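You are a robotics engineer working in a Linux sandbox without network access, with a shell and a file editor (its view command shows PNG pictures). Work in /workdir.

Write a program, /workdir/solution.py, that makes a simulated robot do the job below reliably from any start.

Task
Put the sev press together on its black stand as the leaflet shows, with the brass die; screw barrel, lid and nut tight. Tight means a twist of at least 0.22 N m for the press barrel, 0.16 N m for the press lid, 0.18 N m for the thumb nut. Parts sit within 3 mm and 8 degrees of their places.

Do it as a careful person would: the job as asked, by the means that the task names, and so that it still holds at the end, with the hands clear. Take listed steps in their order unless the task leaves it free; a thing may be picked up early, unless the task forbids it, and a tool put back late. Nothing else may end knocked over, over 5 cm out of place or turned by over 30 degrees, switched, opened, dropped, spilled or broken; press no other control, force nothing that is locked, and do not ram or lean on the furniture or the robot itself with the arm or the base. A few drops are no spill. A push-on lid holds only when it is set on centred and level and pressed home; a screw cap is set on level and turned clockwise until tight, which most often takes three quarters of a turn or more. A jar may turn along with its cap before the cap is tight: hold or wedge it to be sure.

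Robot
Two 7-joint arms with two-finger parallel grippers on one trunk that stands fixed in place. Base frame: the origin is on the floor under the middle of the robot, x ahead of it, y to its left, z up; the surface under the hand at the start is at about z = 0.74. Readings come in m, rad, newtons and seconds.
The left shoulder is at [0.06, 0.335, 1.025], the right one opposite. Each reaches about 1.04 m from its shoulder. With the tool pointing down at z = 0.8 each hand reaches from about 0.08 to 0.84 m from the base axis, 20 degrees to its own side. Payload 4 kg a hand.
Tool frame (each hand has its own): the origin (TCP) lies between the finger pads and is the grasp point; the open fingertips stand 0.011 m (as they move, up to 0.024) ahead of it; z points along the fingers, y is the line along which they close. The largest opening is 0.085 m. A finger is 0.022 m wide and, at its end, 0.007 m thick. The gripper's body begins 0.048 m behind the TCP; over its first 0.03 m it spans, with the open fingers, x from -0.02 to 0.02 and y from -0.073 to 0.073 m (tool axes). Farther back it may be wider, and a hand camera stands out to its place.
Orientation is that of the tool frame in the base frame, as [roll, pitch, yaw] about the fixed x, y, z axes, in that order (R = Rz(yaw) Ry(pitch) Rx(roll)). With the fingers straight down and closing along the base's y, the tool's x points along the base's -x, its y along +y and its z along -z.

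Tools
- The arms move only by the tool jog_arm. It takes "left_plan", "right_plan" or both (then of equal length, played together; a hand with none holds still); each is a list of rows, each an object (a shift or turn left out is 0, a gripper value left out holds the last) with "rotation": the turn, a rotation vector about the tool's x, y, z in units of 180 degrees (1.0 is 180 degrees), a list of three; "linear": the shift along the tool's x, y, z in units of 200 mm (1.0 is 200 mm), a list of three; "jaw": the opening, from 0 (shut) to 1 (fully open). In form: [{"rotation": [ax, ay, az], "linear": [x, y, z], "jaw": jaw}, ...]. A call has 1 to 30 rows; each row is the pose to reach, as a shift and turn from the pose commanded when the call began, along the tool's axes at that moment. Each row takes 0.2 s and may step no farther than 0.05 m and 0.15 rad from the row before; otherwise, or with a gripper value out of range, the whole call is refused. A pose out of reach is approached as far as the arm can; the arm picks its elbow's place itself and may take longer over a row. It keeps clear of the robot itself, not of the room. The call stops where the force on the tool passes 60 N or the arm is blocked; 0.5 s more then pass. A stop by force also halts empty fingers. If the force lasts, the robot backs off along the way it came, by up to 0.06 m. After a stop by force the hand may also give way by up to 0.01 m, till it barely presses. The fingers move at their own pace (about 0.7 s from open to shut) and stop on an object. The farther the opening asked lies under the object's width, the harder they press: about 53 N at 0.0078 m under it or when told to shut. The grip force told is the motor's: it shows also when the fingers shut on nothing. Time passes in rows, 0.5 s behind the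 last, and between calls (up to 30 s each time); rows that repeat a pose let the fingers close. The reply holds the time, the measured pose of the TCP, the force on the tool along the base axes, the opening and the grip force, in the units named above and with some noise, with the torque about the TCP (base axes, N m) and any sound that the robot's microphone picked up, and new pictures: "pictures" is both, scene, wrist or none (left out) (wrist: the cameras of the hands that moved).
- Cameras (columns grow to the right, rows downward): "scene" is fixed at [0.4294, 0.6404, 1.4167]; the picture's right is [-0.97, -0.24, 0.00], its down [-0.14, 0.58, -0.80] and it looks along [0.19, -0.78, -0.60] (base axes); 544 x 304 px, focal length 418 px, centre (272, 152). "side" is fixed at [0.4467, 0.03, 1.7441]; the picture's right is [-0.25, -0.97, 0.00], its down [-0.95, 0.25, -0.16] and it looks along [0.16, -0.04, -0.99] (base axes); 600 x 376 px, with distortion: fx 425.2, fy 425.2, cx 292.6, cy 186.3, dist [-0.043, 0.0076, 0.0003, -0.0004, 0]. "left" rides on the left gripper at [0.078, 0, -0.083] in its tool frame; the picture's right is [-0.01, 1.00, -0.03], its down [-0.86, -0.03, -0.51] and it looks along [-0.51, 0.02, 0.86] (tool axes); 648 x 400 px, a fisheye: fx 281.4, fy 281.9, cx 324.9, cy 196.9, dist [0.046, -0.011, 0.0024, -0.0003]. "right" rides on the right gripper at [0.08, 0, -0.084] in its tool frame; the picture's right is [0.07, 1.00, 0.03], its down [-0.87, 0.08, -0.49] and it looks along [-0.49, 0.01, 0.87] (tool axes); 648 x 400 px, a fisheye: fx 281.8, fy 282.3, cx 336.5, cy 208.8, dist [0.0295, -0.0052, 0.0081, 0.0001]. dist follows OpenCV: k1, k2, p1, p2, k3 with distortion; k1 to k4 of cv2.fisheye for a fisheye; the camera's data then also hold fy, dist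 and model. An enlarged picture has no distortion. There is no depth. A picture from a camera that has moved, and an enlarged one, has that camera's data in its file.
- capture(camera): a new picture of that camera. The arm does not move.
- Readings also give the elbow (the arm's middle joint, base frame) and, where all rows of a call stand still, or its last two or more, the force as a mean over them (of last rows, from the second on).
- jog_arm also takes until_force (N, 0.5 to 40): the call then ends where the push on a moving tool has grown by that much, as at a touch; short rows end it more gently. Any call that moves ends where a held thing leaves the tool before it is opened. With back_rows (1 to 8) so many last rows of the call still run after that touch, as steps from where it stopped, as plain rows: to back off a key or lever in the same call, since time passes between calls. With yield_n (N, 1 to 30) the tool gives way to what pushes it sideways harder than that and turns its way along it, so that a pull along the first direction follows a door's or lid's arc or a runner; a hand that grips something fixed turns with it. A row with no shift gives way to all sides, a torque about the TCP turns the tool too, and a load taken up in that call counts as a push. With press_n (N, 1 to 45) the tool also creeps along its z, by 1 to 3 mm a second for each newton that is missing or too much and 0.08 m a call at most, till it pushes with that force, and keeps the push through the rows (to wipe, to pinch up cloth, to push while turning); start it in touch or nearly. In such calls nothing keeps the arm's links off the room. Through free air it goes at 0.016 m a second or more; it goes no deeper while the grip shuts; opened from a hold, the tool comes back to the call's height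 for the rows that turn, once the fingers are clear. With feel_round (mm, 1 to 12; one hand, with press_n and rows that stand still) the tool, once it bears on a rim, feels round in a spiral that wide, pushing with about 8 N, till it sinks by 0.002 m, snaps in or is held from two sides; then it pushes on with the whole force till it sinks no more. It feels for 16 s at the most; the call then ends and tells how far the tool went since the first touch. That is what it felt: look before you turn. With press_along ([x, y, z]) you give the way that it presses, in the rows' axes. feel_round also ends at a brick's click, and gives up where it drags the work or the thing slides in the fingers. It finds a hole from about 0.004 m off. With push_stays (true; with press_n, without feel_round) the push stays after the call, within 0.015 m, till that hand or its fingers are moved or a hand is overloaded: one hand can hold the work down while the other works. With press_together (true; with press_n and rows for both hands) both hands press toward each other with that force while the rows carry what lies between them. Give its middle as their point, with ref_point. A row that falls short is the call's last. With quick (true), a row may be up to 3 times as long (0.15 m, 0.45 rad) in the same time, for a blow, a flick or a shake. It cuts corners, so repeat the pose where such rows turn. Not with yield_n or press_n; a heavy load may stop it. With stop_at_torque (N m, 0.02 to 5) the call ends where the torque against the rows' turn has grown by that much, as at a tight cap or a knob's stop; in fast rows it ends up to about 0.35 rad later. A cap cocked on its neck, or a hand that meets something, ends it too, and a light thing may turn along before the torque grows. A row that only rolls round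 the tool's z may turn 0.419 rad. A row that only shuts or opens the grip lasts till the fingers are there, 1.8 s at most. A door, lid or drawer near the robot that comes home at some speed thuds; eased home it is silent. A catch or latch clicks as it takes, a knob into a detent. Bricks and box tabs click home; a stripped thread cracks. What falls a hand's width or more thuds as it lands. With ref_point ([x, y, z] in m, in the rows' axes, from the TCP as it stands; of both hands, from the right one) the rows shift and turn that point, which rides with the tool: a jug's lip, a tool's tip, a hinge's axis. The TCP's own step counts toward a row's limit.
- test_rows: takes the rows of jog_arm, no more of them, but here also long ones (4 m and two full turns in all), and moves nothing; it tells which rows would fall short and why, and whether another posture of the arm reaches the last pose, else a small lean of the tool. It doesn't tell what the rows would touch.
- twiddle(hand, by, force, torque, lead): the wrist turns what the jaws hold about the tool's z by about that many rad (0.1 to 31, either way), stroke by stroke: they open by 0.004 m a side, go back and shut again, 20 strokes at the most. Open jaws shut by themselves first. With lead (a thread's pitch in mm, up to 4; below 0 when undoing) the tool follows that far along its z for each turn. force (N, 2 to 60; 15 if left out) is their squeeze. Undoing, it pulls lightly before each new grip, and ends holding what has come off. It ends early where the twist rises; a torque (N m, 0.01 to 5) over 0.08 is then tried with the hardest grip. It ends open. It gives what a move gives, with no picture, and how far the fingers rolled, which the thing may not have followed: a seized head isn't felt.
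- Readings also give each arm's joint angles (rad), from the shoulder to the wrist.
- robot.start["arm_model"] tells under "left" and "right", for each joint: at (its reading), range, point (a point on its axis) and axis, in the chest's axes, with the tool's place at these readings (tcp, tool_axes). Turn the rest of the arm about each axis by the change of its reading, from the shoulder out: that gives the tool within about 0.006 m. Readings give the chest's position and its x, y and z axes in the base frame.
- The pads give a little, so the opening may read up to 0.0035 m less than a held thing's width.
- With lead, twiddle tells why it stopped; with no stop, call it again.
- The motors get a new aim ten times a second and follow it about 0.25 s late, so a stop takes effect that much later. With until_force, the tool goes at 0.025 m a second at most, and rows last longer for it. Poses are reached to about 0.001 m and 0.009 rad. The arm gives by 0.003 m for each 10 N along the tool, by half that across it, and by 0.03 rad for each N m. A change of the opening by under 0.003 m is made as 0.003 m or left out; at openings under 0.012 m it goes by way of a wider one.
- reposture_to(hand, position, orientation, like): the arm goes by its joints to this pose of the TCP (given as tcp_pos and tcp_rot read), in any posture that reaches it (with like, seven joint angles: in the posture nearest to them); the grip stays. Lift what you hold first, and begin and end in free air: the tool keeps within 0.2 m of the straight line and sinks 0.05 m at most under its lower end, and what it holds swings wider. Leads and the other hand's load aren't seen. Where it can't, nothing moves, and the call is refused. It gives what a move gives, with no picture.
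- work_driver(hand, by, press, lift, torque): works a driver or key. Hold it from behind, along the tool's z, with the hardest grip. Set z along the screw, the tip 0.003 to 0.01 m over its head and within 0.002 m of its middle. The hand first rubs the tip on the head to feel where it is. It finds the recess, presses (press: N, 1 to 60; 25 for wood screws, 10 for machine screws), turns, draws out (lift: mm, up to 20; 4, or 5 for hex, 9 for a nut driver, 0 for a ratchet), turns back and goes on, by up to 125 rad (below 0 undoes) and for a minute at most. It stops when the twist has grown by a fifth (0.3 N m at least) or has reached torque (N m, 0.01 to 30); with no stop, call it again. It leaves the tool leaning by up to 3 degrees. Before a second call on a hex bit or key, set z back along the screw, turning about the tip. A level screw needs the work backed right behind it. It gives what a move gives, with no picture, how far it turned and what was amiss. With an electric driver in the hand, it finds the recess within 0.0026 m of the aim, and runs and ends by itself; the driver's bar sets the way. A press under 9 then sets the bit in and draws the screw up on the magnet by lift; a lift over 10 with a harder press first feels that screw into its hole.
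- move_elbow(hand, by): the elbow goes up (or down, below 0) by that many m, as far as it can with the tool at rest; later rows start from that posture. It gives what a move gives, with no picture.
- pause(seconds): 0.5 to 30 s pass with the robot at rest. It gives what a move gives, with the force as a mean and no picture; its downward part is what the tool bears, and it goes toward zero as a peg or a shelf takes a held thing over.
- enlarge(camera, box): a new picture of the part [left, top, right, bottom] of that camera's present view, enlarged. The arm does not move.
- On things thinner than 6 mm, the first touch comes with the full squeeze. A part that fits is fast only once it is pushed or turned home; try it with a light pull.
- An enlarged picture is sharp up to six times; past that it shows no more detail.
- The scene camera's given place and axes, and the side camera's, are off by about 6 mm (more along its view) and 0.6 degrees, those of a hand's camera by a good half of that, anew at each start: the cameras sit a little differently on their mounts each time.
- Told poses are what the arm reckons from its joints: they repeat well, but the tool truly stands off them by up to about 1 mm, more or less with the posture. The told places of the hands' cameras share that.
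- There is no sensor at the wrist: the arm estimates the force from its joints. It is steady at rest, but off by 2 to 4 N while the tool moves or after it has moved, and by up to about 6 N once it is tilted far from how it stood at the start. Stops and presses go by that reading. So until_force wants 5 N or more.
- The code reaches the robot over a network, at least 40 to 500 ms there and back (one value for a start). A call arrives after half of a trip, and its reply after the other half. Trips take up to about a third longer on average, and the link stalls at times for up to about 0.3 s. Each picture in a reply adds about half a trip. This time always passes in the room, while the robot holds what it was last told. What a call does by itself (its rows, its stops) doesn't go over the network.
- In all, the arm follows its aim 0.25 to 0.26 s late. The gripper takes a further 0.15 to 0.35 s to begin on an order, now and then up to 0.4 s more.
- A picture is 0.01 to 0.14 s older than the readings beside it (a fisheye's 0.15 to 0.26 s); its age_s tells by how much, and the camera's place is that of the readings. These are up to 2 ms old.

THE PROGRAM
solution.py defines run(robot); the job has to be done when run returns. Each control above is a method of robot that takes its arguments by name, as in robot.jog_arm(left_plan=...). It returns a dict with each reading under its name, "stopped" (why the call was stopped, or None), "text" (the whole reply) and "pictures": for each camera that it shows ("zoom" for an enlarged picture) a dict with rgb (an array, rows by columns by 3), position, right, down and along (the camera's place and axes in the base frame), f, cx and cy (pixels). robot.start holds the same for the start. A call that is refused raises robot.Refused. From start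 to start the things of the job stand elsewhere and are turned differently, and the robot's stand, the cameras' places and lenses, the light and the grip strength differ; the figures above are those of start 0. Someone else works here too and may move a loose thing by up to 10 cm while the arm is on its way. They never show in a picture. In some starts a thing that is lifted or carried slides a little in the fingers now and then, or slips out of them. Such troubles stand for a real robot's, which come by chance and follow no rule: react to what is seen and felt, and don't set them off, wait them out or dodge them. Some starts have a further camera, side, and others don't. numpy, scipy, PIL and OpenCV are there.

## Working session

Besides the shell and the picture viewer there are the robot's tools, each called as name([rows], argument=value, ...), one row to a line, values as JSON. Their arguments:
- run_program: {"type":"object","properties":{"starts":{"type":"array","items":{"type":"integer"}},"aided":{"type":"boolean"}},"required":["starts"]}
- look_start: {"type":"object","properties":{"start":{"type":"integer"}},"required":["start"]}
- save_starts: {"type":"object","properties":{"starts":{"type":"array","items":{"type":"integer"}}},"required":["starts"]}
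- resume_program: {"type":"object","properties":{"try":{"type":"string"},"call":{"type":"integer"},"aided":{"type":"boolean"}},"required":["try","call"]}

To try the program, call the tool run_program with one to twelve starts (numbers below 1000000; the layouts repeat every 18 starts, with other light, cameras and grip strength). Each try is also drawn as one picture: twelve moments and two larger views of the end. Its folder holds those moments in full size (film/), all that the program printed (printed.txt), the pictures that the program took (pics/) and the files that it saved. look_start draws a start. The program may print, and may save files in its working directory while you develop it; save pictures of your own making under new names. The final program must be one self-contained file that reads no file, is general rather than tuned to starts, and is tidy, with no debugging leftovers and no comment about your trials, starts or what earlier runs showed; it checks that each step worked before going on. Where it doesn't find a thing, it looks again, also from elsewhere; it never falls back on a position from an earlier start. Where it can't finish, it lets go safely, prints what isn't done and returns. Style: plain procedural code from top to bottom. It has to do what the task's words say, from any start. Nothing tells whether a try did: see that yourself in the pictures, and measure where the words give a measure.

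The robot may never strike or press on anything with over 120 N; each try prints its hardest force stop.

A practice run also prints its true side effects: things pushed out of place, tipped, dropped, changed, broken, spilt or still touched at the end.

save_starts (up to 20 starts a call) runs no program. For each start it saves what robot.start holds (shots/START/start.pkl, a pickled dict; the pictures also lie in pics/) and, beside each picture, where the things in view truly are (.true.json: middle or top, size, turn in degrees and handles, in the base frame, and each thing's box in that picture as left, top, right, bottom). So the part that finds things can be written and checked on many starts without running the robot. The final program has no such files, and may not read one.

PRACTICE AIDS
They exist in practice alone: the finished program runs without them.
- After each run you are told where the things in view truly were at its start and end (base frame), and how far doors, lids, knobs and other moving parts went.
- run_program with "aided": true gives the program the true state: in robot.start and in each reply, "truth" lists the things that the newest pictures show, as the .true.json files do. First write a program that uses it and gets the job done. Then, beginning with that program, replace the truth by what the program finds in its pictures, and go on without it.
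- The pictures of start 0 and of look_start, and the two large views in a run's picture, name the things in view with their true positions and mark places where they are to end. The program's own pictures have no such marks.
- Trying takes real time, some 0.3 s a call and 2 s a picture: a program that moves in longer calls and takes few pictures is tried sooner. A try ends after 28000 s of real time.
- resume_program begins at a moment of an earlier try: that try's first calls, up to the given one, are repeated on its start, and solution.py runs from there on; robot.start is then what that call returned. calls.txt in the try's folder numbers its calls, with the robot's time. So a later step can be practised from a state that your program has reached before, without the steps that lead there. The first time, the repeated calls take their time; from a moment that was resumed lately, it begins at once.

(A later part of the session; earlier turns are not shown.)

run_program(starts=[230,231,232,233,234,235,236,237,238,239])

```text
start 230: the program ran to its end; ended at 1456 s after 742 calls; force stops 0; side effects: none; picture: runs/047_start230/film.png
truly, at the start (base frame, m): fine sev die middle [0.662, 0.099, 0.74], turned -148.0 degrees; sealing ring middle [0.741, -0.191, 0.738], turned -67.0 degrees; press plunger middle [0.564, -0.359, 0.812], turned 56.0 degrees; rubber buffer middle [0.62, -0.164, 0.741], turned 56.0 degrees; press handle middle [0.524, -0.152, 0.743], turned 127.0 degrees; steel washer middle [0.464, 0.068, 0.749], turned -117.0 degrees; press barrel middle [0.894, 0.168, 0.763], turned 90.0 degrees; press lid middle [0.64, -0.272, 0.743], turned -9.0 degrees; thumb nut middle [0.739, -0.082, 0.74], turned -10.0 degrees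; washer rest middle [0.464, 0.068, 0.741], turned -118.0 degrees; star die middle [0.55, 0.145, 0.74], turned -78.0 degrees; ribbon die middle [0.563, 0.276, 0.74], turned -109.0 degrees; wide spacer middle [0.605, 0.336, 0.746], turned -81.0 degrees
truly, at the end (base frame, m): fine sev die middle [0.665, -0.047, 0.819], turned -159.0 degrees; sealing ring middle [0.665, -0.046, 0.82], turned -90.0 degrees; press plunger middle [0.664, -0.047, 0.902], turned 167.0 degrees; rubber buffer middle [0.664, -0.047, 0.937], turned 63.0 degrees; press handle middle [0.664, -0.047, 0.958], turned -92.0 degrees; steel washer middle [0.664, -0.047, 0.968], turned -70.0 degrees; press barrel middle [0.664, -0.047, 0.864], turned -80.0 degrees; press lid middle [0.664, -0.047, 0.921], turned -170.0 degrees; thumb nut middle [0.664, -0.047, 0.975], turned 129.0 degrees; ribbon die middle [0.563, 0.276, 0.74], turned -109.0 degrees; star die middle [0.55, 0.145, 0.74], turned -78.0 degrees; wide spacer middle [0.605, 0.336, 0.746], turned -81.0 degrees; washer rest middle [0.464, 0.068, 0.741], turned -118.0 degrees; end collar middle [0.593, 0.426, 0.738], turned -71.0 degrees; narrow spacer middle [0.638, 0.387, 0.74], turned -95.0 degrees; end collar middle [0.547, 0.496, 0.738], turned -143.0 degrees
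The press is together, with barrel, lid and nut tight.

start 231: the program ran to its end; ended at 1471 s after 763 calls; force stops 0; side effects: none; picture: runs/047_start231/film.png
truly, at the start (base frame, m): fine sev die middle [0.687, -0.19, 0.744], turned 6.0 degrees; sealing ring middle [0.786, 0.074, 0.743], turned -44.0 degrees; press plunger middle [0.598, -0.113, 0.817], turned 1.0 degrees; rubber buffer middle [0.513, -0.158, 0.746], turned -76.0 degrees; press handle middle [0.474, 0.05, 0.748], turned 123.0 degrees; steel washer middle [0.786, -0.185, 0.754], turned -73.0 degrees; press barrel middle [0.756, 0.209, 0.768], turned -133.0 degrees; press lid middle [0.656, 0.238, 0.748], turned -112.0 degrees; thumb nut middle [0.675, 0.096, 0.745], turned -37.0 degrees; ribbon die middle [0.536, 0.297, 0.744], turned -113.0 degrees; washer rest middle [0.786, -0.185, 0.746], turned -74.0 degrees; star die middle [0.583, 0.202, 0.744], turned -92.0 degrees
truly, at the end (base frame, m): fine sev die middle [0.673, -0.015, 0.823], turned 17.0 degrees; sealing ring middle [0.673, -0.015, 0.825], turned -91.0 degrees; press plunger middle [0.674, -0.015, 0.907], turned 81.0 degrees; rubber buffer middle [0.673, -0.015, 0.942], turned -102.0 degrees; press handle middle [0.674, -0.015, 0.963], turned 91.0 degrees; steel washer middle [0.674, -0.015, 0.973], turned -57.0 degrees; press barrel middle [0.673, -0.016, 0.869], turned -73.0 degrees; press lid middle [0.673, -0.016, 0.926], turned 58.0 degrees; thumb nut middle [0.674, -0.015, 0.98], turned -166.0 degrees; ribbon die middle [0.536, 0.297, 0.744], turned -113.0 degrees; star die middle [0.583, 0.202, 0.744], turned -92.0 degrees; wide spacer middle [0.565, 0.427, 0.751], turned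 -45.0 degrees; narrow spacer middle [0.633, 0.356, 0.745], turned -43.0 degrees; end collar middle [0.533, 0.487, 0.743], turned -144.0 degrees; narrow spacer middle [0.621, 0.504, 0.745], turned -48.0 degrees; knurled nut middle [0.729, 0.362, 0.744], turned -96.0 degrees
a part has slipped out of the fingers; trying again
The press is together, with barrel, lid and nut tight.

start 232: the program ran to its end; ended at 2009 s after 944 calls; force stops 0; side effects: none; picture: runs/047_start232/film.png
truly, at the start (base frame, m): fine sev die middle [0.46, 0.019, 0.754], turned 162.0 degrees; sealing ring middle [0.457, 0.099, 0.752], turned 48.0 degrees; press plunger middle [0.754, 0.007, 0.826], turned -151.0 degrees; rubber buffer middle [0.778, -0.29, 0.755], turned -43.0 degrees; press handle middle [0.577, -0.168, 0.757], turned 69.0 degrees; steel washer middle [0.528, 0.077, 0.763], turned -64.0 degrees; press barrel middle [0.675, 0.238, 0.777], turned 129.0 degrees; press lid middle [0.522, -0.152, 0.757], turned 160.0 degrees; thumb nut middle [0.692, -0.071, 0.754], turned 158.0 degrees; star die middle [0.481, 0.276, 0.754], turned -98.0 degrees; washer rest middle [0.524, 0.075, 0.755], turned -77.0 degrees; ribbon die middle [0.586, 0.371, 0.754], turned -61.0 degrees; wide spacer middle [0.543, 0.441, 0.76], turned -87.0 degrees
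truly, at the end (base frame, m): fine sev die middle [0.635, 0.058, 0.833], turned 140.0 degrees; sealing ring middle [0.635, 0.058, 0.834], turned 53.0 degrees; press plunger middle [0.634, 0.058, 0.916], turned -101.0 degrees; rubber buffer middle [0.634, 0.057, 0.951], turned -9.0 degrees; press handle middle [0.634, 0.058, 0.972], turned 89.0 degrees; steel washer middle [0.634, 0.057, 0.982], turned -45.0 degrees; press barrel middle [0.634, 0.058, 0.878], turned 7.0 degrees; press lid middle [0.634, 0.058, 0.935], turned 38.0 degrees; thumb nut middle [0.634, 0.058, 0.989], turned 8.0 degrees; star die middle [0.481, 0.277, 0.754], turned -98.0 degrees; wide spacer middle [0.543, 0.441, 0.76], turned -87.0 degrees; ribbon die middle [0.586, 0.371, 0.754], turned -61.0 degrees; end collar middle [0.543, 0.513, 0.752], turned -139.0 degrees; narrow spacer middle [0.616, 0.473, 0.754], turned -91.0 degrees; narrow spacer middle [0.626, 0.526, 0.754], turned -93.0 degrees; knurled nut middle [0.667, 0.488, 0.754], turned -64.0 degrees
a part has slipped out of the fingers; trying again
a part has slipped out of the fingers; trying again
a part has slipped out of the fingers; trying again
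a part has slipped out of the fingers; trying again
The press is together, with barrel, lid and nut tight.

start 233: the program ran to its end; ended at 1558 s after 747 calls; force stops 0; side effects: none; picture: runs/047_start233/film.png
truly, at the start (base frame, m): fine sev die middle [0.538, -0.243, 0.741], turned 110.0 degrees; sealing ring middle [0.493, 0.21, 0.74], turned 108.0 degrees; press plunger middle [0.496, -0.079, 0.814], turned -138.0 degrees; rubber buffer middle [0.382, 0.261, 0.743], turned -154.0 degrees; press handle middle [0.407, 0.11, 0.745], turned 172.0 degrees; steel washer middle [0.613, 0.007, 0.751], turned -50.0 degrees; press barrel middle [0.797, 0.377, 0.764], turned 118.0 degrees; press lid middle [0.656, 0.305, 0.745], turned -143.0 degrees; thumb nut middle [0.545, 0.03, 0.742], turned -145.0 degrees; washer rest middle [0.613, 0.007, 0.743], turned -46.0 degrees; star die middle [0.596, 0.355, 0.741], turned -101.0 degrees; ribbon die middle [0.479, 0.426, 0.741], turned -97.0 degrees
truly, at the end (base frame, m): fine sev die middle [0.661, 0.132, 0.82], turned 102.0 degrees; sealing ring middle [0.661, 0.132, 0.822], turned 103.0 degrees; press plunger middle [0.661, 0.133, 0.904], turned -96.0 degrees; rubber buffer middle [0.661, 0.133, 0.938], turned 160.0 degrees; press handle middle [0.661, 0.133, 0.96], turned -87.0 degrees; steel washer middle [0.662, 0.134, 0.97], turned -67.0 degrees; press barrel middle [0.661, 0.133, 0.866], turned -68.0 degrees; press lid middle [0.661, 0.133, 0.922], turned 44.0 degrees; thumb nut middle [0.661, 0.133, 0.977], turned -129.0 degrees; ribbon die middle [0.479, 0.426, 0.741], turned -97.0 degrees; wide spacer middle [0.513, 0.553, 0.748], turned -92.0 degrees; star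 die middle [0.596, 0.355, 0.741], turned -101.0 degrees; narrow spacer middle [0.597, 0.551, 0.742], turned -100.0 degrees; end collar middle [0.545, 0.624, 0.74], turned -55.0 degrees; washer rest middle [0.613, 0.007, 0.743], turned -46.0 degrees; knurled nut middle [0.693, 0.502, 0.741], turned -82.0 degrees
the left arm fell short in swinging round the barrel; trying again
The press is together, with barrel, lid and nut tight.

start 234: the program ran to its end; ended at 1597 s after 806 calls; force stops 0; side effects: none; picture: runs/047_start234/film.png
truly, at the start (base frame, m): fine sev die middle [0.563, 0.061, 0.745], turned -4.0 degrees; sealing ring middle [0.779, -0.19, 0.744], turned 43.0 degrees; press plunger middle [0.579, -0.04, 0.818], turned 28.0 degrees; rubber buffer middle [0.504, -0.128, 0.747], turned -121.0 degrees; press handle middle [0.676, -0.208, 0.749], turned 25.0 degrees; steel washer middle [0.813, 0.058, 0.755], turned -103.0 degrees; press barrel middle [0.744, 0.163, 0.769], turned 156.0 degrees; press lid middle [0.581, -0.195, 0.749], turned -12.0 degrees; thumb nut middle [0.64, 0.054, 0.746], turned -4.0 degrees; ribbon die middle [0.591, 0.273, 0.745], turned -54.0 degrees; star die middle [0.581, 0.133, 0.745], turned -91.0 degrees; wide spacer middle [0.633, 0.376, 0.752], turned -109.0 degrees; narrow spacer middle [0.691, 0.331, 0.746], turned -97.0 degrees; end collar middle [0.609, 0.456, 0.744], turned -82.0 degrees; narrow spacer middle [0.718, 0.413, 0.746], turned -86.0 degrees; knurled nut middle [0.772, 0.292, 0.746], turned -68.0 degrees
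truly, at the end (base frame, m): fine sev die middle [0.691, -0.06, 0.824], turned 50.0 degrees; sealing ring middle [0.691, -0.059, 0.826], turned 34.0 degrees; press plunger middle [0.692, -0.06, 0.908], turned 73.0 degrees; rubber buffer middle [0.692, -0.06, 0.943], turned -106.0 degrees; press handle middle [0.692, -0.06, 0.964], turned 83.0 degrees; steel washer middle [0.692, -0.06, 0.974], turned -114.0 degrees; press barrel middle [0.692, -0.06, 0.87], turned -77.0 degrees; press lid middle [0.692, -0.06, 0.927], turned -161.0 degrees; thumb nut middle [0.692, -0.06, 0.981], turned -78.0 degrees; ribbon die middle [0.591, 0.273, 0.745], turned -54.0 degrees; star die middle [0.581, 0.133, 0.745], turned -91.0 degrees; wide spacer middle [0.633, 0.376, 0.752], turned -109.0 degrees; narrow spacer middle [0.691, 0.331, 0.746], turned -97.0 degrees; end collar middle [0.609, 0.456, 0.744], turned -82.0 degrees; narrow spacer middle [0.718, 0.413, 0.746], turned -86.0 degrees; knurled nut middle [0.772, 0.292, 0.746], turned -68.0 degrees
The press is together, with barrel, lid and nut tight.

start 235: the program ran to its end; ended at 1831 s after 789 calls; force stops 0; side effects: none; picture: runs/047_start235/film.png
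truly, at the start (base frame, m): fine sev die middle [0.758, -0.184, 0.745], turned 122.0 degrees; sealing ring middle [0.497, 0.084, 0.744], turned 13.0 degrees; press plunger middle [0.673, -0.12, 0.818], turned 163.0 degrees; rubber buffer middle [0.569, 0.005, 0.747], turned 135.0 degrees; press handle middle [0.505, -0.278, 0.749], turned 168.0 degrees; steel washer middle [0.463, -0.015, 0.755], turned 128.0 degrees; press barrel middle [0.711, 0.239, 0.768], turned -176.0 degrees; press lid middle [0.57, 0.147, 0.749], turned -175.0 degrees; thumb nut middle [0.789, 0.003, 0.746], turned -177.0 degrees; washer rest middle [0.468, -0.012, 0.747], turned -49.0 degrees; star die middle [0.543, 0.256, 0.745], turned -106.0 degrees; ribbon die middle [0.568, 0.324, 0.745], turned -49.0 degrees
truly, at the end (base frame, m): fine sev die middle [0.666, 0.061, 0.824], turned 154.0 degrees; sealing ring middle [0.667, 0.061, 0.826], turned 10.0 degrees; press plunger middle [0.667, 0.061, 0.908], turned -100.0 degrees; rubber buffer middle [0.667, 0.061, 0.942], turned 121.0 degrees; press handle middle [0.666, 0.061, 0.964], turned -90.0 degrees; steel washer middle [0.666, 0.061, 0.973], turned 63.0 degrees; press barrel middle [0.667, 0.06, 0.87], turned -84.0 degrees; press lid middle [0.667, 0.06, 0.926], turned 23.0 degrees; thumb nut middle [0.666, 0.061, 0.98], turned 51.0 degrees; wide spacer middle [0.535, 0.418, 0.752], turned -95.0 degrees; ribbon die middle [0.568, 0.324, 0.745], turned -49.0 degrees; star die middle [0.543, 0.256, 0.745], turned -106.0 degrees; narrow spacer middle [0.619, 0.447, 0.746], turned -45.0 degrees; washer rest middle [0.468, -0.012, 0.747], turned -49.0 degrees; end collar middle [0.576, 0.567, 0.744], turned -50.0 degrees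; narrow spacer middle [0.634, 0.537, 0.746], turned -76.0 degrees
the ring is no longer where it was; trying again
The press is together, with barrel, lid and nut tight.

start 236: the program ran to its end; ended at 1906 s after 889 calls; force stops 0; side effects: none; picture: runs/047_start236/film.png
truly, at the start (base frame, m): fine sev die middle [0.74, -0.181, 0.737], turned 146.0 degrees; sealing ring middle [0.698, 0.182, 0.736], turned -151.0 degrees; press plunger middle [0.551, -0.311, 0.81], turned 2.0 degrees; rubber buffer middle [0.434, -0.136, 0.739], turned 80.0 degrees; press handle middle [0.665, -0.124, 0.741], turned 107.0 degrees; steel washer middle [0.735, -0.295, 0.747], turned -39.0 degrees; press barrel middle [0.803, 0.268, 0.76], turned -5.0 degrees; press lid middle [0.591, -0.117, 0.741], turned -108.0 degrees; thumb nut middle [0.517, -0.001, 0.738], turned 20.0 degrees; star die middle [0.59, 0.172, 0.737], turned -111.0 degrees; ribbon die middle [0.582, 0.311, 0.737], turned -53.0 degrees; wide spacer middle [0.588, 0.388, 0.744], turned -94.0 degrees; washer rest middle [0.735, -0.295, 0.739], turned -39.0 degrees; narrow spacer middle [0.649, 0.441, 0.738], turned -117.0 degrees
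truly, at the end (base frame, m): fine sev die middle [0.678, 0.03, 0.816], turned 176.0 degrees; sealing ring middle [0.678, 0.031, 0.818], turned -128.0 degrees; press plunger middle [0.678, 0.03, 0.9], turned 85.0 degrees; rubber buffer middle [0.678, 0.03, 0.934], turned 2.0 degrees; press handle middle [0.678, 0.03, 0.956], turned 95.0 degrees; steel washer middle [0.678, 0.03, 0.966], turned -57.0 degrees; press barrel middle [0.678, 0.031, 0.862], turned -65.0 degrees; press lid middle [0.678, 0.031, 0.918], turned 110.0 degrees; thumb nut middle [0.678, 0.03, 0.973], turned -175.0 degrees; ribbon die middle [0.582, 0.311, 0.737], turned -53.0 degrees; wide spacer middle [0.588, 0.388, 0.744], turned -94.0 degrees; star die middle [0.59, 0.172, 0.737], turned -111.0 degrees; narrow spacer middle [0.601, 0.49, 0.738], turned -92.0 degrees; narrow spacer middle [0.649, 0.441, 0.738], turned -117.0 degrees; end collar middle [0.549, 0.525, 0.736], turned -115.0 degrees; end collar middle [0.513, 0.583, 0.736], turned -131.0 degrees
what the fingers had gripped is stuck; trying again
a part has slipped out of the fingers; trying again
The press is together, with barrel, lid and nut tight.

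start 237: the program ran to its end; ended at 1689 s after 815 calls; force stops 0; side effects: none; picture: runs/047_start237/film.png
truly, at the start (base frame, m): fine sev die middle [0.457, -0.198, 0.744], turned -30.0 degrees; sealing ring middle [0.482, 0.077, 0.743], turned -146.0 degrees; press plunger middle [0.522, -0.288, 0.817], turned 155.0 degrees; rubber buffer middle [0.656, -0.326, 0.746], turned -65.0 degrees; press handle middle [0.656, -0.168, 0.748], turned -90.0 degrees; steel washer middle [0.662, 0.323, 0.754], turned -56.0 degrees; press barrel middle [0.693, 0.17, 0.768], turned 129.0 degrees; press lid middle [0.497, -0.095, 0.748], turned -123.0 degrees; thumb nut middle [0.468, 0.153, 0.745], turned 156.0 degrees; star die middle [0.525, 0.206, 0.744], turned -148.0 degrees; ribbon die middle [0.511, 0.288, 0.744], turned -77.0 degrees; washer rest middle [0.662, 0.323, 0.746], turned -56.0 degrees; wide spacer middle [0.537, 0.4, 0.751], turned -151.0 degrees; narrow spacer middle [0.634, 0.417, 0.745], turned -81.0 degrees; knurled nut middle [0.747, 0.382, 0.744], turned -58.0 degrees; end collar middle [0.552, 0.489, 0.743], turned -82.0 degrees
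truly, at the end (base frame, m): fine sev die middle [0.667, 0.004, 0.823], turned 60.0 degrees; sealing ring middle [0.667, 0.005, 0.825], turned -74.0 degrees; press plunger middle [0.666, 0.005, 0.907], turned 167.0 degrees; rubber buffer middle [0.667, 0.005, 0.942], turned -56.0 degrees; press handle middle [0.666, 0.005, 0.963], turned -93.0 degrees; steel washer middle [0.666, 0.005, 0.973], turned -118.0 degrees; press barrel middle [0.667, 0.005, 0.869], turned -96.0 degrees; press lid middle [0.667, 0.005, 0.926], turned 88.0 degrees; thumb nut middle [0.666, 0.005, 0.98], turned 98.0 degrees; ribbon die middle [0.511, 0.288, 0.744], turned -77.0 degrees; wide spacer middle [0.537, 0.4, 0.751], turned -151.0 degrees; star die middle [0.525, 0.206, 0.744], turned -148.0 degrees; washer rest middle [0.662, 0.323, 0.746], turned -56.0 degrees; narrow spacer middle [0.634, 0.417, 0.745], turned -81.0 degrees; end collar middle [0.552, 0.489, 0.743], turned -82.0 degrees; narrow spacer middle [0.641, 0.47, 0.745], turned -97.0 degrees
a part has slipped out of the fingers; trying again
The press is together, with barrel, lid and nut tight.

start 238: the program ran to its end; ended at 1702 s after 735 calls; force stops 0; side effects: none; picture: runs/047_start238/film.png
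truly, at the start (base frame, m): fine sev die middle [0.36, 0.159, 0.739], turned 157.0 degrees; sealing ring middle [0.5, 0.04, 0.738], turned 4.0 degrees; press plunger middle [0.428, -0.09, 0.812], turned 168.0 degrees; rubber buffer middle [0.593, -0.166, 0.741], turned 14.0 degrees; press handle middle [0.759, -0.185, 0.743], turned -43.0 degrees; steel washer middle [0.609, -0.035, 0.749], turned 91.0 degrees; press barrel middle [0.527, 0.195, 0.762], turned -138.0 degrees; press lid middle [0.438, 0.088, 0.743], turned 165.0 degrees; thumb nut middle [0.712, 0.222, 0.74], turned 59.0 degrees; washer rest middle [0.606, -0.031, 0.741], turned -102.0 degrees; star die middle [0.571, 0.312, 0.739], turned -104.0 degrees; ribbon die middle [0.515, 0.425, 0.739], turned -139.0 degrees
truly, at the end (base frame, m): fine sev die middle [0.627, 0.097, 0.818], turned 137.0 degrees; sealing ring middle [0.627, 0.096, 0.82], turned 15.0 degrees; press plunger middle [0.628, 0.097, 0.902], turned 170.0 degrees; rubber buffer middle [0.628, 0.097, 0.936], turned 22.0 degrees; press handle middle [0.628, 0.097, 0.958], turned 90.0 degrees; steel washer middle [0.628, 0.097, 0.968], turned 121.0 degrees; press barrel middle [0.628, 0.096, 0.864], turned -17.0 degrees; press lid middle [0.628, 0.096, 0.92], turned -30.0 degrees; thumb nut middle [0.628, 0.097, 0.975], turned -11.0 degrees; ribbon die middle [0.515, 0.425, 0.739], turned -139.0 degrees; star die middle [0.571, 0.312, 0.739], turned -104.0 degrees; wide spacer middle [0.557, 0.528, 0.746], turned -104.0 degrees; narrow spacer middle [0.639, 0.453, 0.74], turned -134.0 degrees; end collar middle [0.513, 0.573, 0.738], turned -81.0 degrees; washer rest middle [0.606, -0.031, 0.741], turned -102.0 degrees; narrow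 spacer middle [0.621, 0.562, 0.74], turned -47.0 degrees
The press is together, with barrel, lid and nut tight.

start 239: the program ran to its end; ended at 1379 s after 728 calls; force stops 0; side effects: none; picture: runs/047_start239/film.png
truly, at the start (base frame, m): fine sev die middle [0.535, -0.074, 0.74], turned -6.0 degrees; sealing ring middle [0.588, -0.157, 0.739], turned -49.0 degrees; press plunger middle [0.622, -0.305, 0.813], turned -59.0 degrees; rubber buffer middle [0.738, 0.12, 0.742], turned -45.0 degrees; press handle middle [0.707, -0.269, 0.744], turned -58.0 degrees; steel washer middle [0.728, 0.197, 0.75], turned -68.0 degrees; press barrel middle [0.636, 0.11, 0.767], turned 115.0 degrees; press lid middle [0.55, -0.256, 0.744], turned -163.0 degrees; thumb nut middle [0.551, 0.077, 0.741], turned 59.0 degrees; star die middle [0.566, 0.193, 0.74], turned -38.0 degrees; ribbon die middle [0.55, 0.293, 0.74], turned -112.0 degrees; wide spacer middle [0.535, 0.406, 0.747], turned -102.0 degrees
truly, at the end (base frame, m): fine sev die middle [0.695, -0.008, 0.819], turned 4.0 degrees; sealing ring middle [0.694, -0.009, 0.821], turned 16.0 degrees; press plunger middle [0.693, -0.008, 0.903], turned 81.0 degrees; rubber buffer middle [0.693, -0.009, 0.937], turned -17.0 degrees; press handle middle [0.693, -0.008, 0.959], turned 91.0 degrees; steel washer middle [0.693, -0.009, 0.969], turned -122.0 degrees; press barrel middle [0.694, -0.008, 0.865], turned 29.0 degrees; press lid middle [0.694, -0.008, 0.921], turned -6.0 degrees; thumb nut middle [0.693, -0.008, 0.976], turned -56.0 degrees; ribbon die middle [0.55, 0.293, 0.74], turned -112.0 degrees; wide spacer middle [0.535, 0.406, 0.747], turned -102.0 degrees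; star die middle [0.566, 0.193, 0.74], turned -38.0 degrees; end collar middle [0.634, 0.419, 0.739], turned -88.0 degrees; narrow spacer middle [0.679, 0.381, 0.741], turned -32.0 degrees; narrow spacer middle [0.679, 0.463, 0.741], turned -102.0 degrees; end collar middle [0.543, 0.559, 0.739], turned -121.0 degrees
The press is together, with barrel, lid and nut tight.
```

View /workdir/runs/047_start232/film.png

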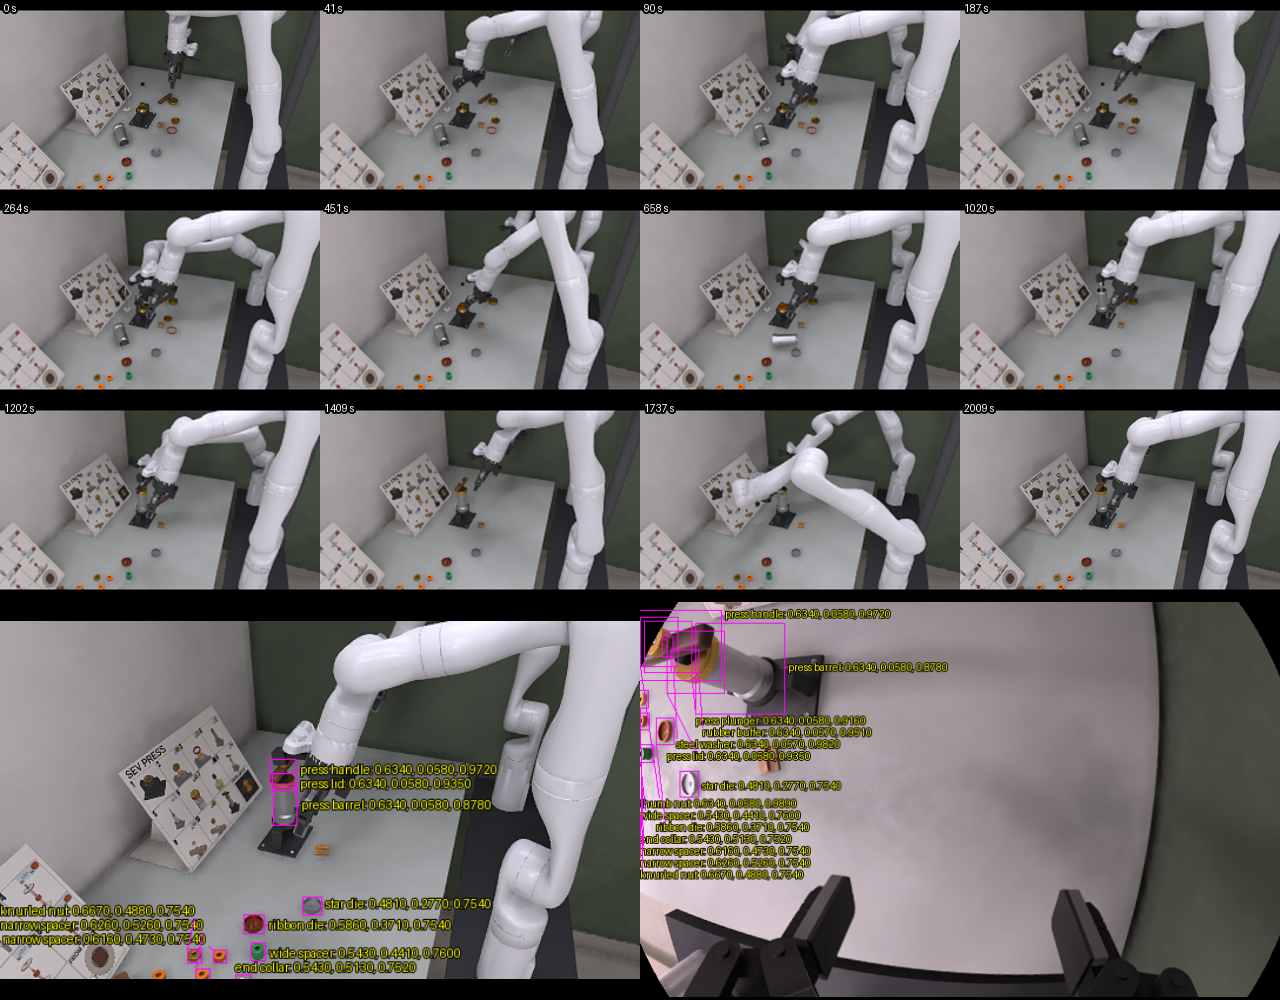

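```bash
cd /workdir && cp solution.py /tmp/solution_047.py && rm -rf /tmp/src_047 && cp -r src /tmp/src_047 && cmp solution.py runs/047_start230/solution.py && ls runs/047_start236 runs/047_start236/film && ls runs/047_start236/pics | wc -l && cat tools/pics.py && df -h /workdir | tail -1
```

```text
runs/047_start236:
calls.txt
film
film.png
pics
printed.txt
solution.py

runs/047_start236/film:
00_0s.png
01_39s.png
02_87s.png
03_182s.png
04_269s.png
05_419s.png
06_675s.png
07_933s.png
08_1153s.png
09_1351s.png
10_1663s.png
11_1906s.png
506
import sys,glob,os,cv2,numpy as np
run,cols,size=sys.argv[1],int(sys.argv[2]),int(sys.argv[3])
F=sorted(glob.glob(f'/workdir/runs/{run}/pics/*.png'),key=lambda f:(int(os.path.basename(f).split('_')[0]),f))
I=[]
for a in sys.argv[4:]:
    kind='zoom'
    if ':' in a: a,kind=a.split(':')
    lo,hi=(list(map(int,a.split('-')))*2)[:2]
    for f in F:
        b=os.path.basename(f)
        if lo<=int(b.split('_')[0])<=hi and kind in b:
            im=cv2.resize((cv2.imread(f)**.7*5.3).clip(0,255).astype('u1'),(size,size),interpolation=cv2.INTER_AREA); cv2.putText(im,b[:-4],(2,12),0,.4,(0,255,255),1); I.append(im)
while len(I)%cols: I.append(I[0]*0)
cv2.imwrite('/tmp/o.png',np.vstack([np.hstack(I[i:i+cols]) for i in range(0,len(I),cols)]))
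/dev/vda        252G   19G   63G  23% /
```

View /workdir/runs/047_start236/film.png

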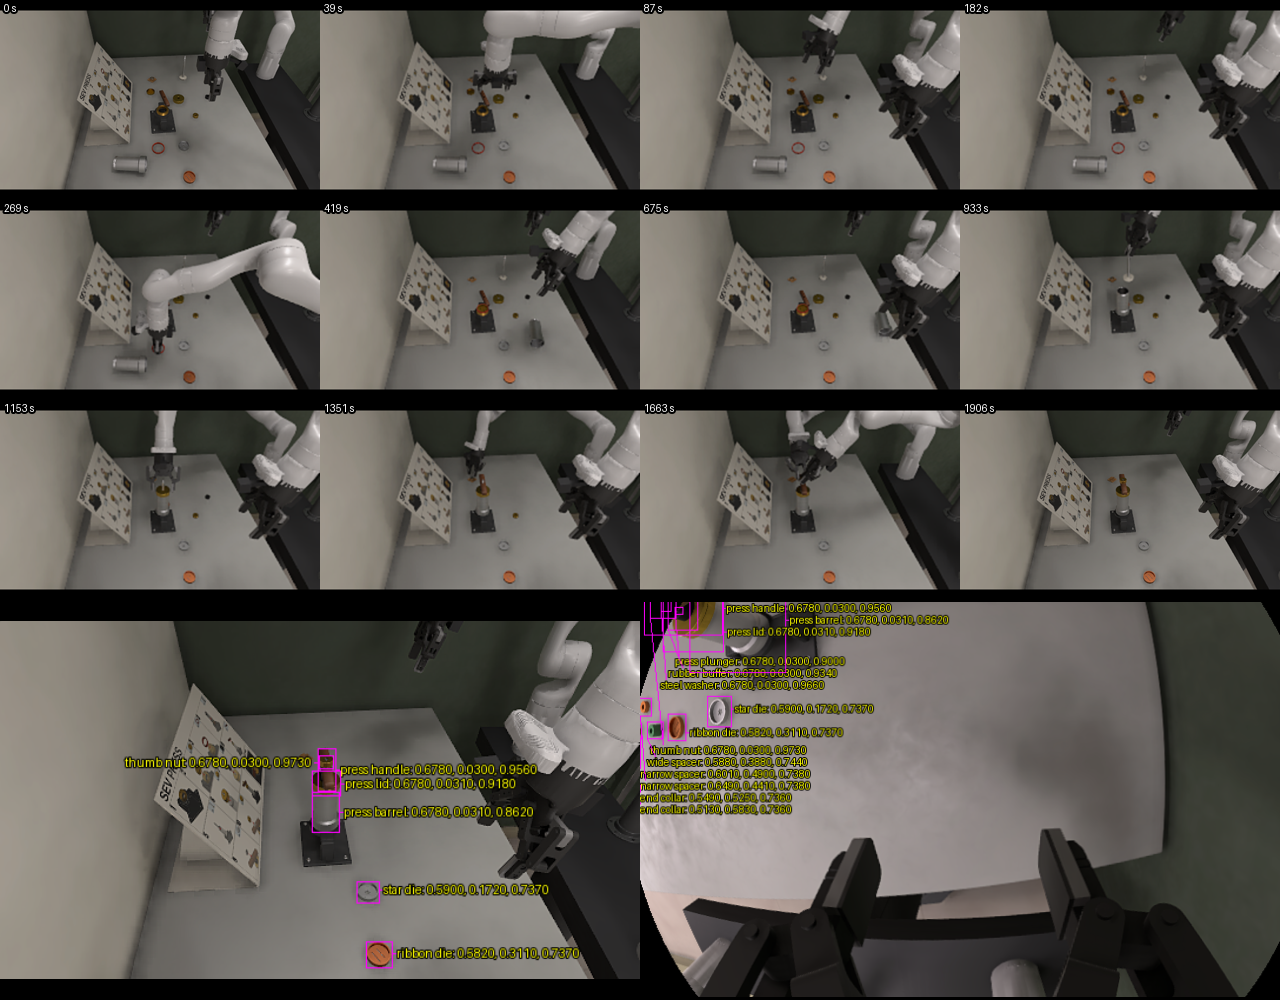

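```bash
cd /workdir && cat runs/047_start236/printed.txt; ls runs/047_start236/pics | grep zoom.*png | tr '\n' ' ' | cut -c1-1500; head -5 runs/047_start236/calls.txt
```

```text
what the fingers had gripped is stuck; trying again
a part has slipped out of the fingers; trying again
The press is together, with barrel, lid and nut tight.
011_zoom.png 012_zoom.png 021_zoom.png 026_zoom.png 029_zoom.png 031_zoom.png 035_zoom.png 039_zoom.png 046_zoom.png 050_zoom.png 053_zoom.png 055_zoom.png 059_zoom.png 062_zoom.png 082_zoom.png 085_zoom.png 090_zoom.png 096_zoom.png 099_zoom.png 101_zoom.png 103_zoom.png 114_zoom.png 117_zoom.png 129_zoom.png 132_zoom.png 136_zoom.png 141_zoom.png 144_zoom.png 145_zoom.png 147_zoom.png 157_zoom.png 160_zoom.png 171_zoom.png 174_zoom.png 179_zoom.png 184_zoom.png 203_zoom.png 206_zoom.png 233_zoom.png 236_zoom.png 239_zoom.png 244_zoom.png 247_zoom.png 250_zoom.png 255_zoom.png 258_zoom.png 277_zoom.png 280_zoom.png 290_zoom.png 294_zoom.png 301_zoom.png 304_zoom.png 308_zoom.png 315_zoom.png 318_zoom.png 320_zoom.png 338_zoom.png 341_zoom.png 345_zoom.png 403_zoom.png 406_zoom.png 416_zoom.png 419_zoom.png 425_zoom.png 432_zoom.png 436_zoom.png 437_zoom.png 439_zoom.png 449_zoom.png 452_zoom.png 462_zoom.png 465_zoom.png 469_zoom.png 476_zoom.png 479_zoom.png 480_zoom.png 482_zoom.png 493_zoom.png 496_zoom.png 500_zoom.png 557_zoom.png 560_zoom.png 569_zoom.png 572_zoom.png 578_zoom.png 585_zoom.png 589_zoom.png 590_zoom.png 592_zoom.png 602_zoom.png 605_zoom.png 614_zoom.png 617_zoom.png 622_zoom.png 629_zoom.png 633_zoom.png 634_zoom.png 636_zoom.png 649_zoom.png 652_zoom.png 661_zoom.png 665_zoom.png 669_zoom.png 677_zoom.png 680_zoom.png 681_zoom.png 683_zoom.png 693_zoom.png 696_zoom.png 705_zoom.png 709_zoom.png 714_zoom.png 721_zoom.png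 732_zoom.png 735_zoom.png 744_z
1 7.7 s reposture_to
2 16.5 s reposture_to
3 18.6 s jog_arm
4 21.8 s jog_arm
5 24.0 s jog_arm
```

```bash
cd /workdir && python tools/pics.py 047_start236 7 180 157-345; sed -n '180p;203p;233p;250p;258p;277p;294p;320p' runs/047_start236/calls.txt
```

```text
180 444.8 s jog_arm
203 524.0 s jog_arm
233 605.8 s reposture_to
250 666.2 s jog_arm
258 675.7 s test_rows
277 705.3 s jog_arm
294 723.8 s jog_arm
320 778.3 s jog_arm
```

View /tmp/o.png

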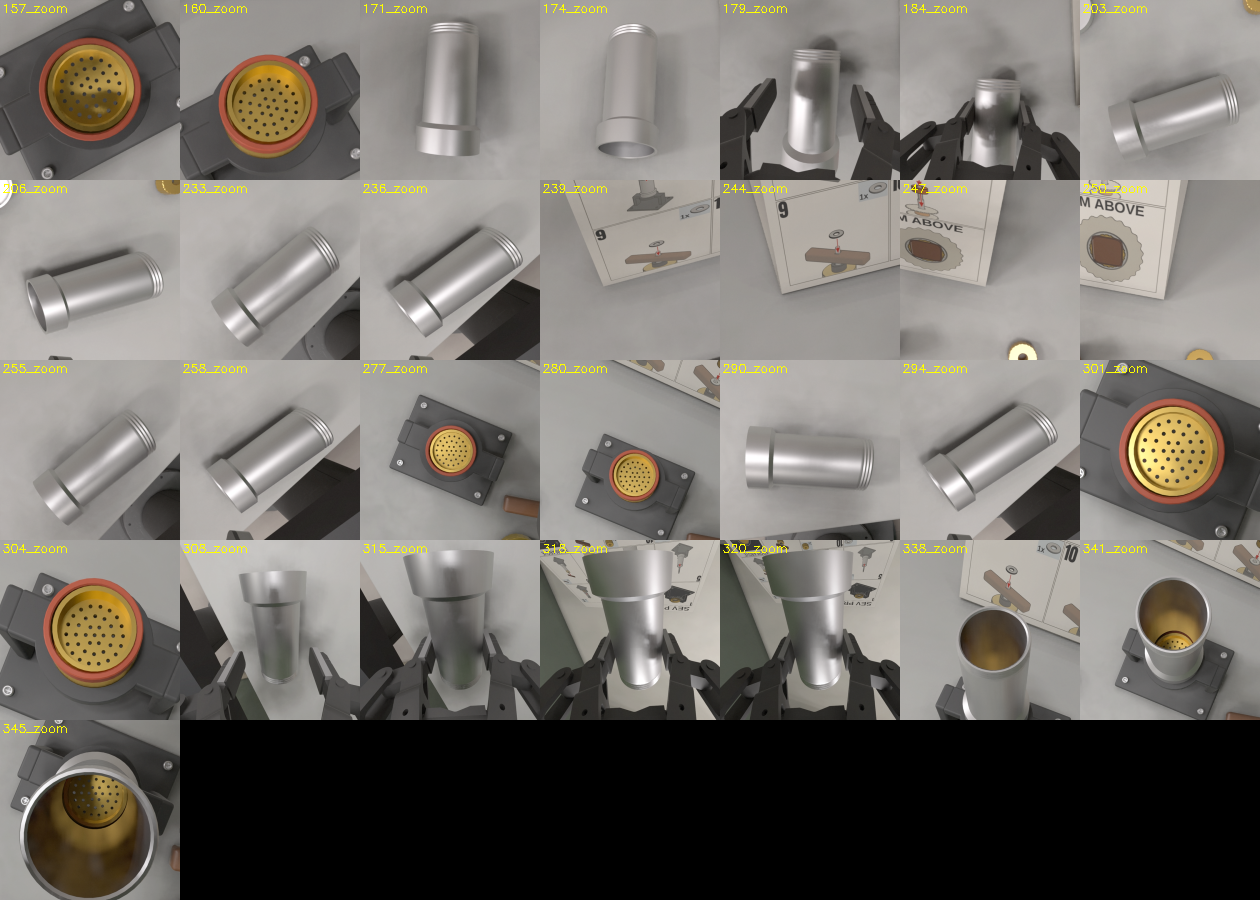

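```bash
cd /workdir && sed -n '184,280p' runs/047_start236/calls.txt | awk '{printf "%s:%d%s ", $1,$2,substr($4,1,3)}'; echo; sed -n '36,256p' src/g_plan.py
```

```text
184:452jog 185:455jog 186:456jog 187:457jog 188:459jog 189:463jog 190:465jog 191:468jog 192:470jog 193:472jog 194:499jog 195:499tes 196:501jog 197:503jog 198:503enl 199:503tes 200:505jog 201:506enl 202:519tes 203:524jog 204:524enl 205:524tes 206:527jog 207:528jog 208:528enl 209:537tes 210:541jog 211:541enl 212:541tes 213:544jog 214:544enl 215:571tes 216:574jog 217:577jog 218:577enl 219:577tes 220:579jog 221:580enl 222:582tes 223:582tes 224:584jog 225:586jog 226:590jog 227:591jog 228:593jog 229:594jog 230:596jog 231:599jog 232:601jog 233:605rep 234:607jog 235:611jog 236:615rep 237:615tes 238:619jog 239:619enl 240:619tes 241:621jog 242:621enl 243:626jog 244:629jog 245:632jog 246:635jog 247:638jog 248:662jog 249:663tes 250:666jog 251:666enl 252:666tes 253:669jog 254:671mov 255:671enl 256:675jog 257:675tes 258:675tes 259:675tes 260:679jog 261:680enl 262:680tes 263:682jog 264:682enl 265:687jog 266:689jog 267:690jog 268:691enl 269:692jog 270:693jog 271:694jog 272:695jog 273:697jog 274:699jog 275:699enl 276:699tes 277:705jog 278:705enl 279:706jog 280:707enl 

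def stands(part):
    return part.turn[2, 2] > 0.7


def lies_well(part):
    """Tells whether a part lies plainly on the table, and has not been missed there again and again."""
    return (part.stance in LOOKS[part.name][1] and part.floor == S.table and (part.name != "handle" or stands(part))
            and sum(apart(part.place, place) < 0.006 for place in S.missed) < 2)


def pads_on(point, floor, width, heading, lean, roll=0.0):
    """The pose with the pads on a point, or as far above it as keeps them over a floor."""
    turn = axes(heading, lean, roll)
    lowest = point[2] - abs(turn[2]) @ [0.011, width / 2 + 0.016, 0.012]
    up_the_pads = UP - turn[:, 1] * turn[2, 1]
    rise = up_the_pads / up_the_pads[2] * max(floor - lowest, 0)
    return np.r_[point - turn[:, 2] * (tip(width) - 0.012) + rise, heading, lean, roll]


def by_corners(pose):
    """Shifts a pose so that the pads' lowest corners come to what was under their middles."""
    ahead = 0.011 * np.cos(pose[4]) * np.clip(pose[4] / 0.15, -1, 1) - 0.012 * np.sin(pose[4])
    return shifted(pose, 0.8 * ahead * toward(pose[3]))


def is_thin(part):
    return part.name == "washer" and not on_rest(part)


def grasp_pose(part, *angles):
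    kind = PARTS[part.name]
    if is_thin(part):
        return by_corners(pads_on(part.place, part.floor, kind.width, *angles))
    if stands(part):
        point = part.place + part.turn[:, 2] * kind.corner - axes(*angles)[:, 1] * OFF_CENTRE.get(part.name, 0)
        return pads_on(point, point[2], kind.width, *angles)
    point = part.place + part.turn[:, 2] * max(kind.corner, height_of(part.name) / 2)
    return pads_on(point, middle_of(part)[2] - part.stance[1] + 0.002, kind.width, *angles)


def points_of(part):
    return part.place + body_points(part.name) @ part.turn.T


def hold_of(part, place, turn):
    """How a part lies in a hand, in the tool's frame, and the lean at which it stands upright."""
    axis = turn.T @ part.turn[:, 2]
    middle, points = (middle_of(part) - place) @ turn, (points_of(part) - place) @ turn
    return SimpleNamespace(name=part.name, middle=middle, points=points, axis=axis,
                           lean=np.arctan2(axis[0], -axis[2]), gap=open_gap(part.name))


def load_at(hold, place, turn):
    """The foot and axes of a held part."""
    own = turn @ axes(-QUARTER, hold.lean).T
    return place + turn @ hold.middle - own[:, 2] * height_of(hold.name) / 2, own


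def pose_with(hold, middle, *angles):
    """The pose that brings a held part's middle to a place."""
    return np.r_[middle - axes(*angles) @ hold.middle, angles]


def upright_at(hold, foot, heading):
    return pose_with(hold, foot + UP * height_of(hold.name) / 2, heading, hold.lean, 0)


def crowding(room):
    return np.inf if room < 0.002 else 5000 * max(0.02 - room, 0) ** 2


def table_cost(hand, pose, points, floor=0.0):
    """How poor a pose close to the table is. What is no higher than a floor does not count as in the way."""
    cost, where = strain(hand, shifted(pose, UP * HOVER)), placed(pose, points)
    if cost == np.inf or where[points[:, 2] < -0.012, 2].min() < max(S.table + 0.006, floor + 0.003):
        return np.inf
    where[:, 2] = np.maximum(where[:, 2], floor + 0.01)
    cost += sum(2 * np.exp(-6 * np.sum((pose - other)[3:] ** 2)) for other in S.tried if apart(pose, other) < 0.015)
    cost += 30 * max(0.17 - apart(pose, rest_pose(OTHER[hand])), 0)
    return cost + crowding(room_at(where)) + abs(pose[1] - S.shoulder[hand][1])


def grasps(part):
    """All ways to take a part from where it lies, as (cost, hand, pose)."""
    points, twist, found = hand_points(open_gap(part.name)), twist_of(part.turn), []
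    for hand in HANDS:
        headings, rolls = bearing(hand, part.place) + OFF_BEARING, [0]
        if part.name == "handle":
            headings = [twist - QUARTER, twist + QUARTER]
        elif abs(part.turn[2, 2]) < 0.7:
            headings, rolls = [twist, twist + np.pi], [0, -0.25, 0.25, -0.5, 0.5] if part.name == "barrel" else [0]
        elif on_rest(part):
            headings = headings[abs(np.sin(headings - twist)) < 0.45]
        for heading in headings:
            for lean in np.arange(-0.8, 1.06, 0.1):
                for roll in rolls:
                    pose = grasp_pose(part, outward(hand, part.place, heading), lean, roll)
                    cost = table_cost(hand, pose, points) + 2 * abs(roll)
                    if part.name == "washer":
                        cost += 2 * np.sin(heading - twist) ** 2 if on_rest(part) else 6 * abs(lean - 0.6)
                    found += [(cost, hand, pose)] * int(cost < np.inf)
    return sorted(found, key=lambda grasp: grasp[0])


def ends_on_press(hand, hold):
    """Poses with a held part over the press, as (cost, pose)."""
    kind, points = PARTS[hold.name], hand_points(open_gap(hold.name))
    if not (abs(hold.lean) < 1.7 if hold.name == "barrel" else -0.01 < hold.lean < 0.8):
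        return []
    ends = []
    for heading in bearing(hand, S.stand) + OFF_BEARING:
        high, low = (upright_at(hold, S.axis[hand] + UP * height, heading)
                     for height in (kind.entry + HOVER, kind.rest))
        cost = max(strain(hand, high), strain(hand, low)) + (1.5 if kind.lean else 8) * abs(abs(hold.lean) - kind.lean)
        if hold.name == "handle":
            cost += strain(hand, swung(low, S.axis[hand], -SIDE[hand] * 1.8))
        if cost < np.inf:
            ends.append((cost + crowding(clearance(low, points[points[:, 2] < -0.07])), high))
    return ends


def ends_on_table(hand, hold):
    """Poses with a held part on a free spot of the table, as nearly in its usual stance as may be, as (cost, pose)."""
    handy = np.linalg.norm(GRID[..., :2] - [S.stand[0] - 0.2, SIDE[hand] * 0.12], axis=2)
    spot = GRID.reshape(-1, 3)[np.argmax(np.minimum(S.room[..., 0], 0.12) - 0.25 * handy - (S.heights > 0))]
    points, usual, on_side = hand_points(hold.gap), LOOKS[hold.name][1][0][0], LOOKS[hold.name][1][-1][0]
    leans = np.r_[-0.8:1.25:0.2, np.clip(wrap(hold.lean + np.array([usual, -usual, on_side, -on_side])), -0.8, 1.1)]
    choices, ends = [], []
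    for lean, roll in product(np.unique(leans.round(3)), (0, 1, -1) if abs(hold.axis[1]) > 0.7 else [0]):
        up = axes(0, lean, roll)[2]
        upright, bottom = up @ hold.axis, (hold.points @ up).min()
        tilt = np.arccos(np.clip(abs(upright) if hold.name in EITHER_WAY_UP else upright, -1, 1))
        height = up @ hold.middle - min(bottom, (points[points[:, 2] > -0.07] @ up).min() - 0.007)
        amiss = abs(tilt - usual)
        if amiss > {"plunger": 0.2, "lid": 0.9}.get(hold.name, np.pi):   # it would topple, so it goes on its side
            amiss = 1 + abs(tilt - on_side)
        choices.append((amiss + 0.01 * abs(lean) + 30 * height * abs(roll), height, lean, roll))
    for amiss, height, lean, roll in sorted(choices)[:5]:
        for heading in bearing(hand, spot) + OFF_BEARING[::2]:
            pose = pose_with(hold, spot + UP * (S.table + height), heading, lean, roll)
            ends.append((6 * amiss + table_cost(hand, pose, points) + bool(usual) * abs(np.cos(heading)), pose))
    return ends


def two_best(ends):
    """The cheapest of some ends, and the cheapest with quite another heading."""
    ends = sorted((end for end in ends if end[0] < np.inf), key=lambda end: end[0])
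    return ends[:1] + [end for end in ends if abs(end[1][3] - ends[0][1][3]) > 0.7][:1]


def can_pass(hand, start, onward, points):
    """Tells whether an arm can go to a pose and on along a way, from where it is or else from its rest."""
    def passes():
        there = route(hand, pose_of(hand), start, points)
        return can_follow(hand, there) and can_follow(hand, there + onward)

    park(OTHER[hand])
    if not at_rest(hand):
        if passes():
            return True
        park(hand, afresh=True)
    return passes()


def plan(part, onto_press):
    """The best way to take a part and bring it onto the press or to a free spot: hand, grasp and end pose."""
    map_room(S.built, part)
    options, ends, failed = [], {}, []
    for cost, hand, pose in grasps(part):
        hold = hold_of(part, pose[:3], axes(*pose[3:]))
        key = hand, round(hold.lean, 1) if abs(hold.axis[1]) < 0.7 else np.sign(hold.axis[1])
        if key not in ends:
            ends[key] = two_best((ends_on_press if onto_press else ends_on_table)(hand, hold))
        options += [(cost + more, hand, pose, hold, end) for more, end in ends[key]]
    points = hand_points(open_gap(part.name))
    for cost, hand, pose, hold, end in sorted(options, key=lambda option: option[0]):
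        key = np.r_[SIDE[hand], pose[3:], end[3]]
        if len(failed) < 30 and all(abs(key - other).max() > 0.23 for other in failed):
            onward = route(hand, pose, end, np.vstack([points, hold.points]))
            room = min(clearance(passed, points) for passed in onward)
            note("plan", part.name, onto_press, hand, cost, pose, end, room)
            if room >= 0.002 and can_pass(hand, pose, onward, points):
                return hand, pose, end
            failed.append(key)
    return None


def rough_grasps(part):
    """Ways to pinch a part just as it lies, coming along the fingers' own line, as (cost, hand, start, pose, width)."""
    middle, axis, body, found = middle_of(part), part.turn[:, 2], points_of(part), []
    floor = max(part.floor, body[:, 2].min())
    by_wall = part.name in OFF_CENTRE and stands(part)
    lengthwise = part.turn[:, 1] if part.name == "handle" else axis
    places = [(0, twist_of(part.turn) + swing, 0) for swing in np.arange(24) * np.pi / 12]
    if np.ptp(body @ (lengthwise * [1, 1, 0])) > 0.09:
        headings = np.arctan2(lengthwise[1], lengthwise[0]) + np.array([0, np.pi])
        places = product((0, -0.025, 0.025, -0.045, 0.045), headings, (0, -0.3, 0.3, -0.6, 0.6))
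    map_room(S.built, part, hollow=True)
    for (offset, heading, roll), hand in product(places, HANDS):
        point, across = middle + offset * lengthwise, axes(heading, 0, roll)[:, 1]
        width = np.ptp(body[abs((body - point) @ lengthwise) < 0.025] @ across)
        by_faces = abs(across @ axis) > 0.7
        lowest = middle[2] + 0.001 if by_faces and not roll else floor + 0.001   # held high, it can be tipped flat
        if by_wall:
            inward = across - axis * (across @ axis)
            point, width = middle - OFF_CENTRE[part.name] * inward / np.linalg.norm(inward), 0.012
            lowest = max(point[2] - 0.006, floor + 0.001)
        points = hand_points(width + 0.012)
        for lean in np.arange(-0.6, 1.25, 0.2) if width < 0.07 else []:
            pose = pads_on(point, lowest, width, outward(hand, point, heading), lean, roll)
            pose, cost = (by_corners(pose), 4 * abs(lean - 0.6)) if is_thin(part) else (pose, 0.3 * abs(lean - 0.1))
            if by_wall:
                cost = 4 * abs(lean) + 400 * (lowest - point[2])
            way = [shifted(pose, -axes(*pose[3:])[:, 2] * back) for back in (0.09, 0.06, 0.04, 0.02, 0)]
            cost += max(table_cost(hand, passed, points, floor) for passed in way)
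            cost += 30 * width + 20 * abs(offset) + (8 if part.name == "handle" else 2) * abs(roll)
            cost += 4 * min(abs(across @ axis), 0.3)
            found += [(cost, hand, way[0], pose, width)] * int(cost < np.inf)
    map_room(S.built)
    return sorted(found, key=lambda grasp: grasp[0])
```

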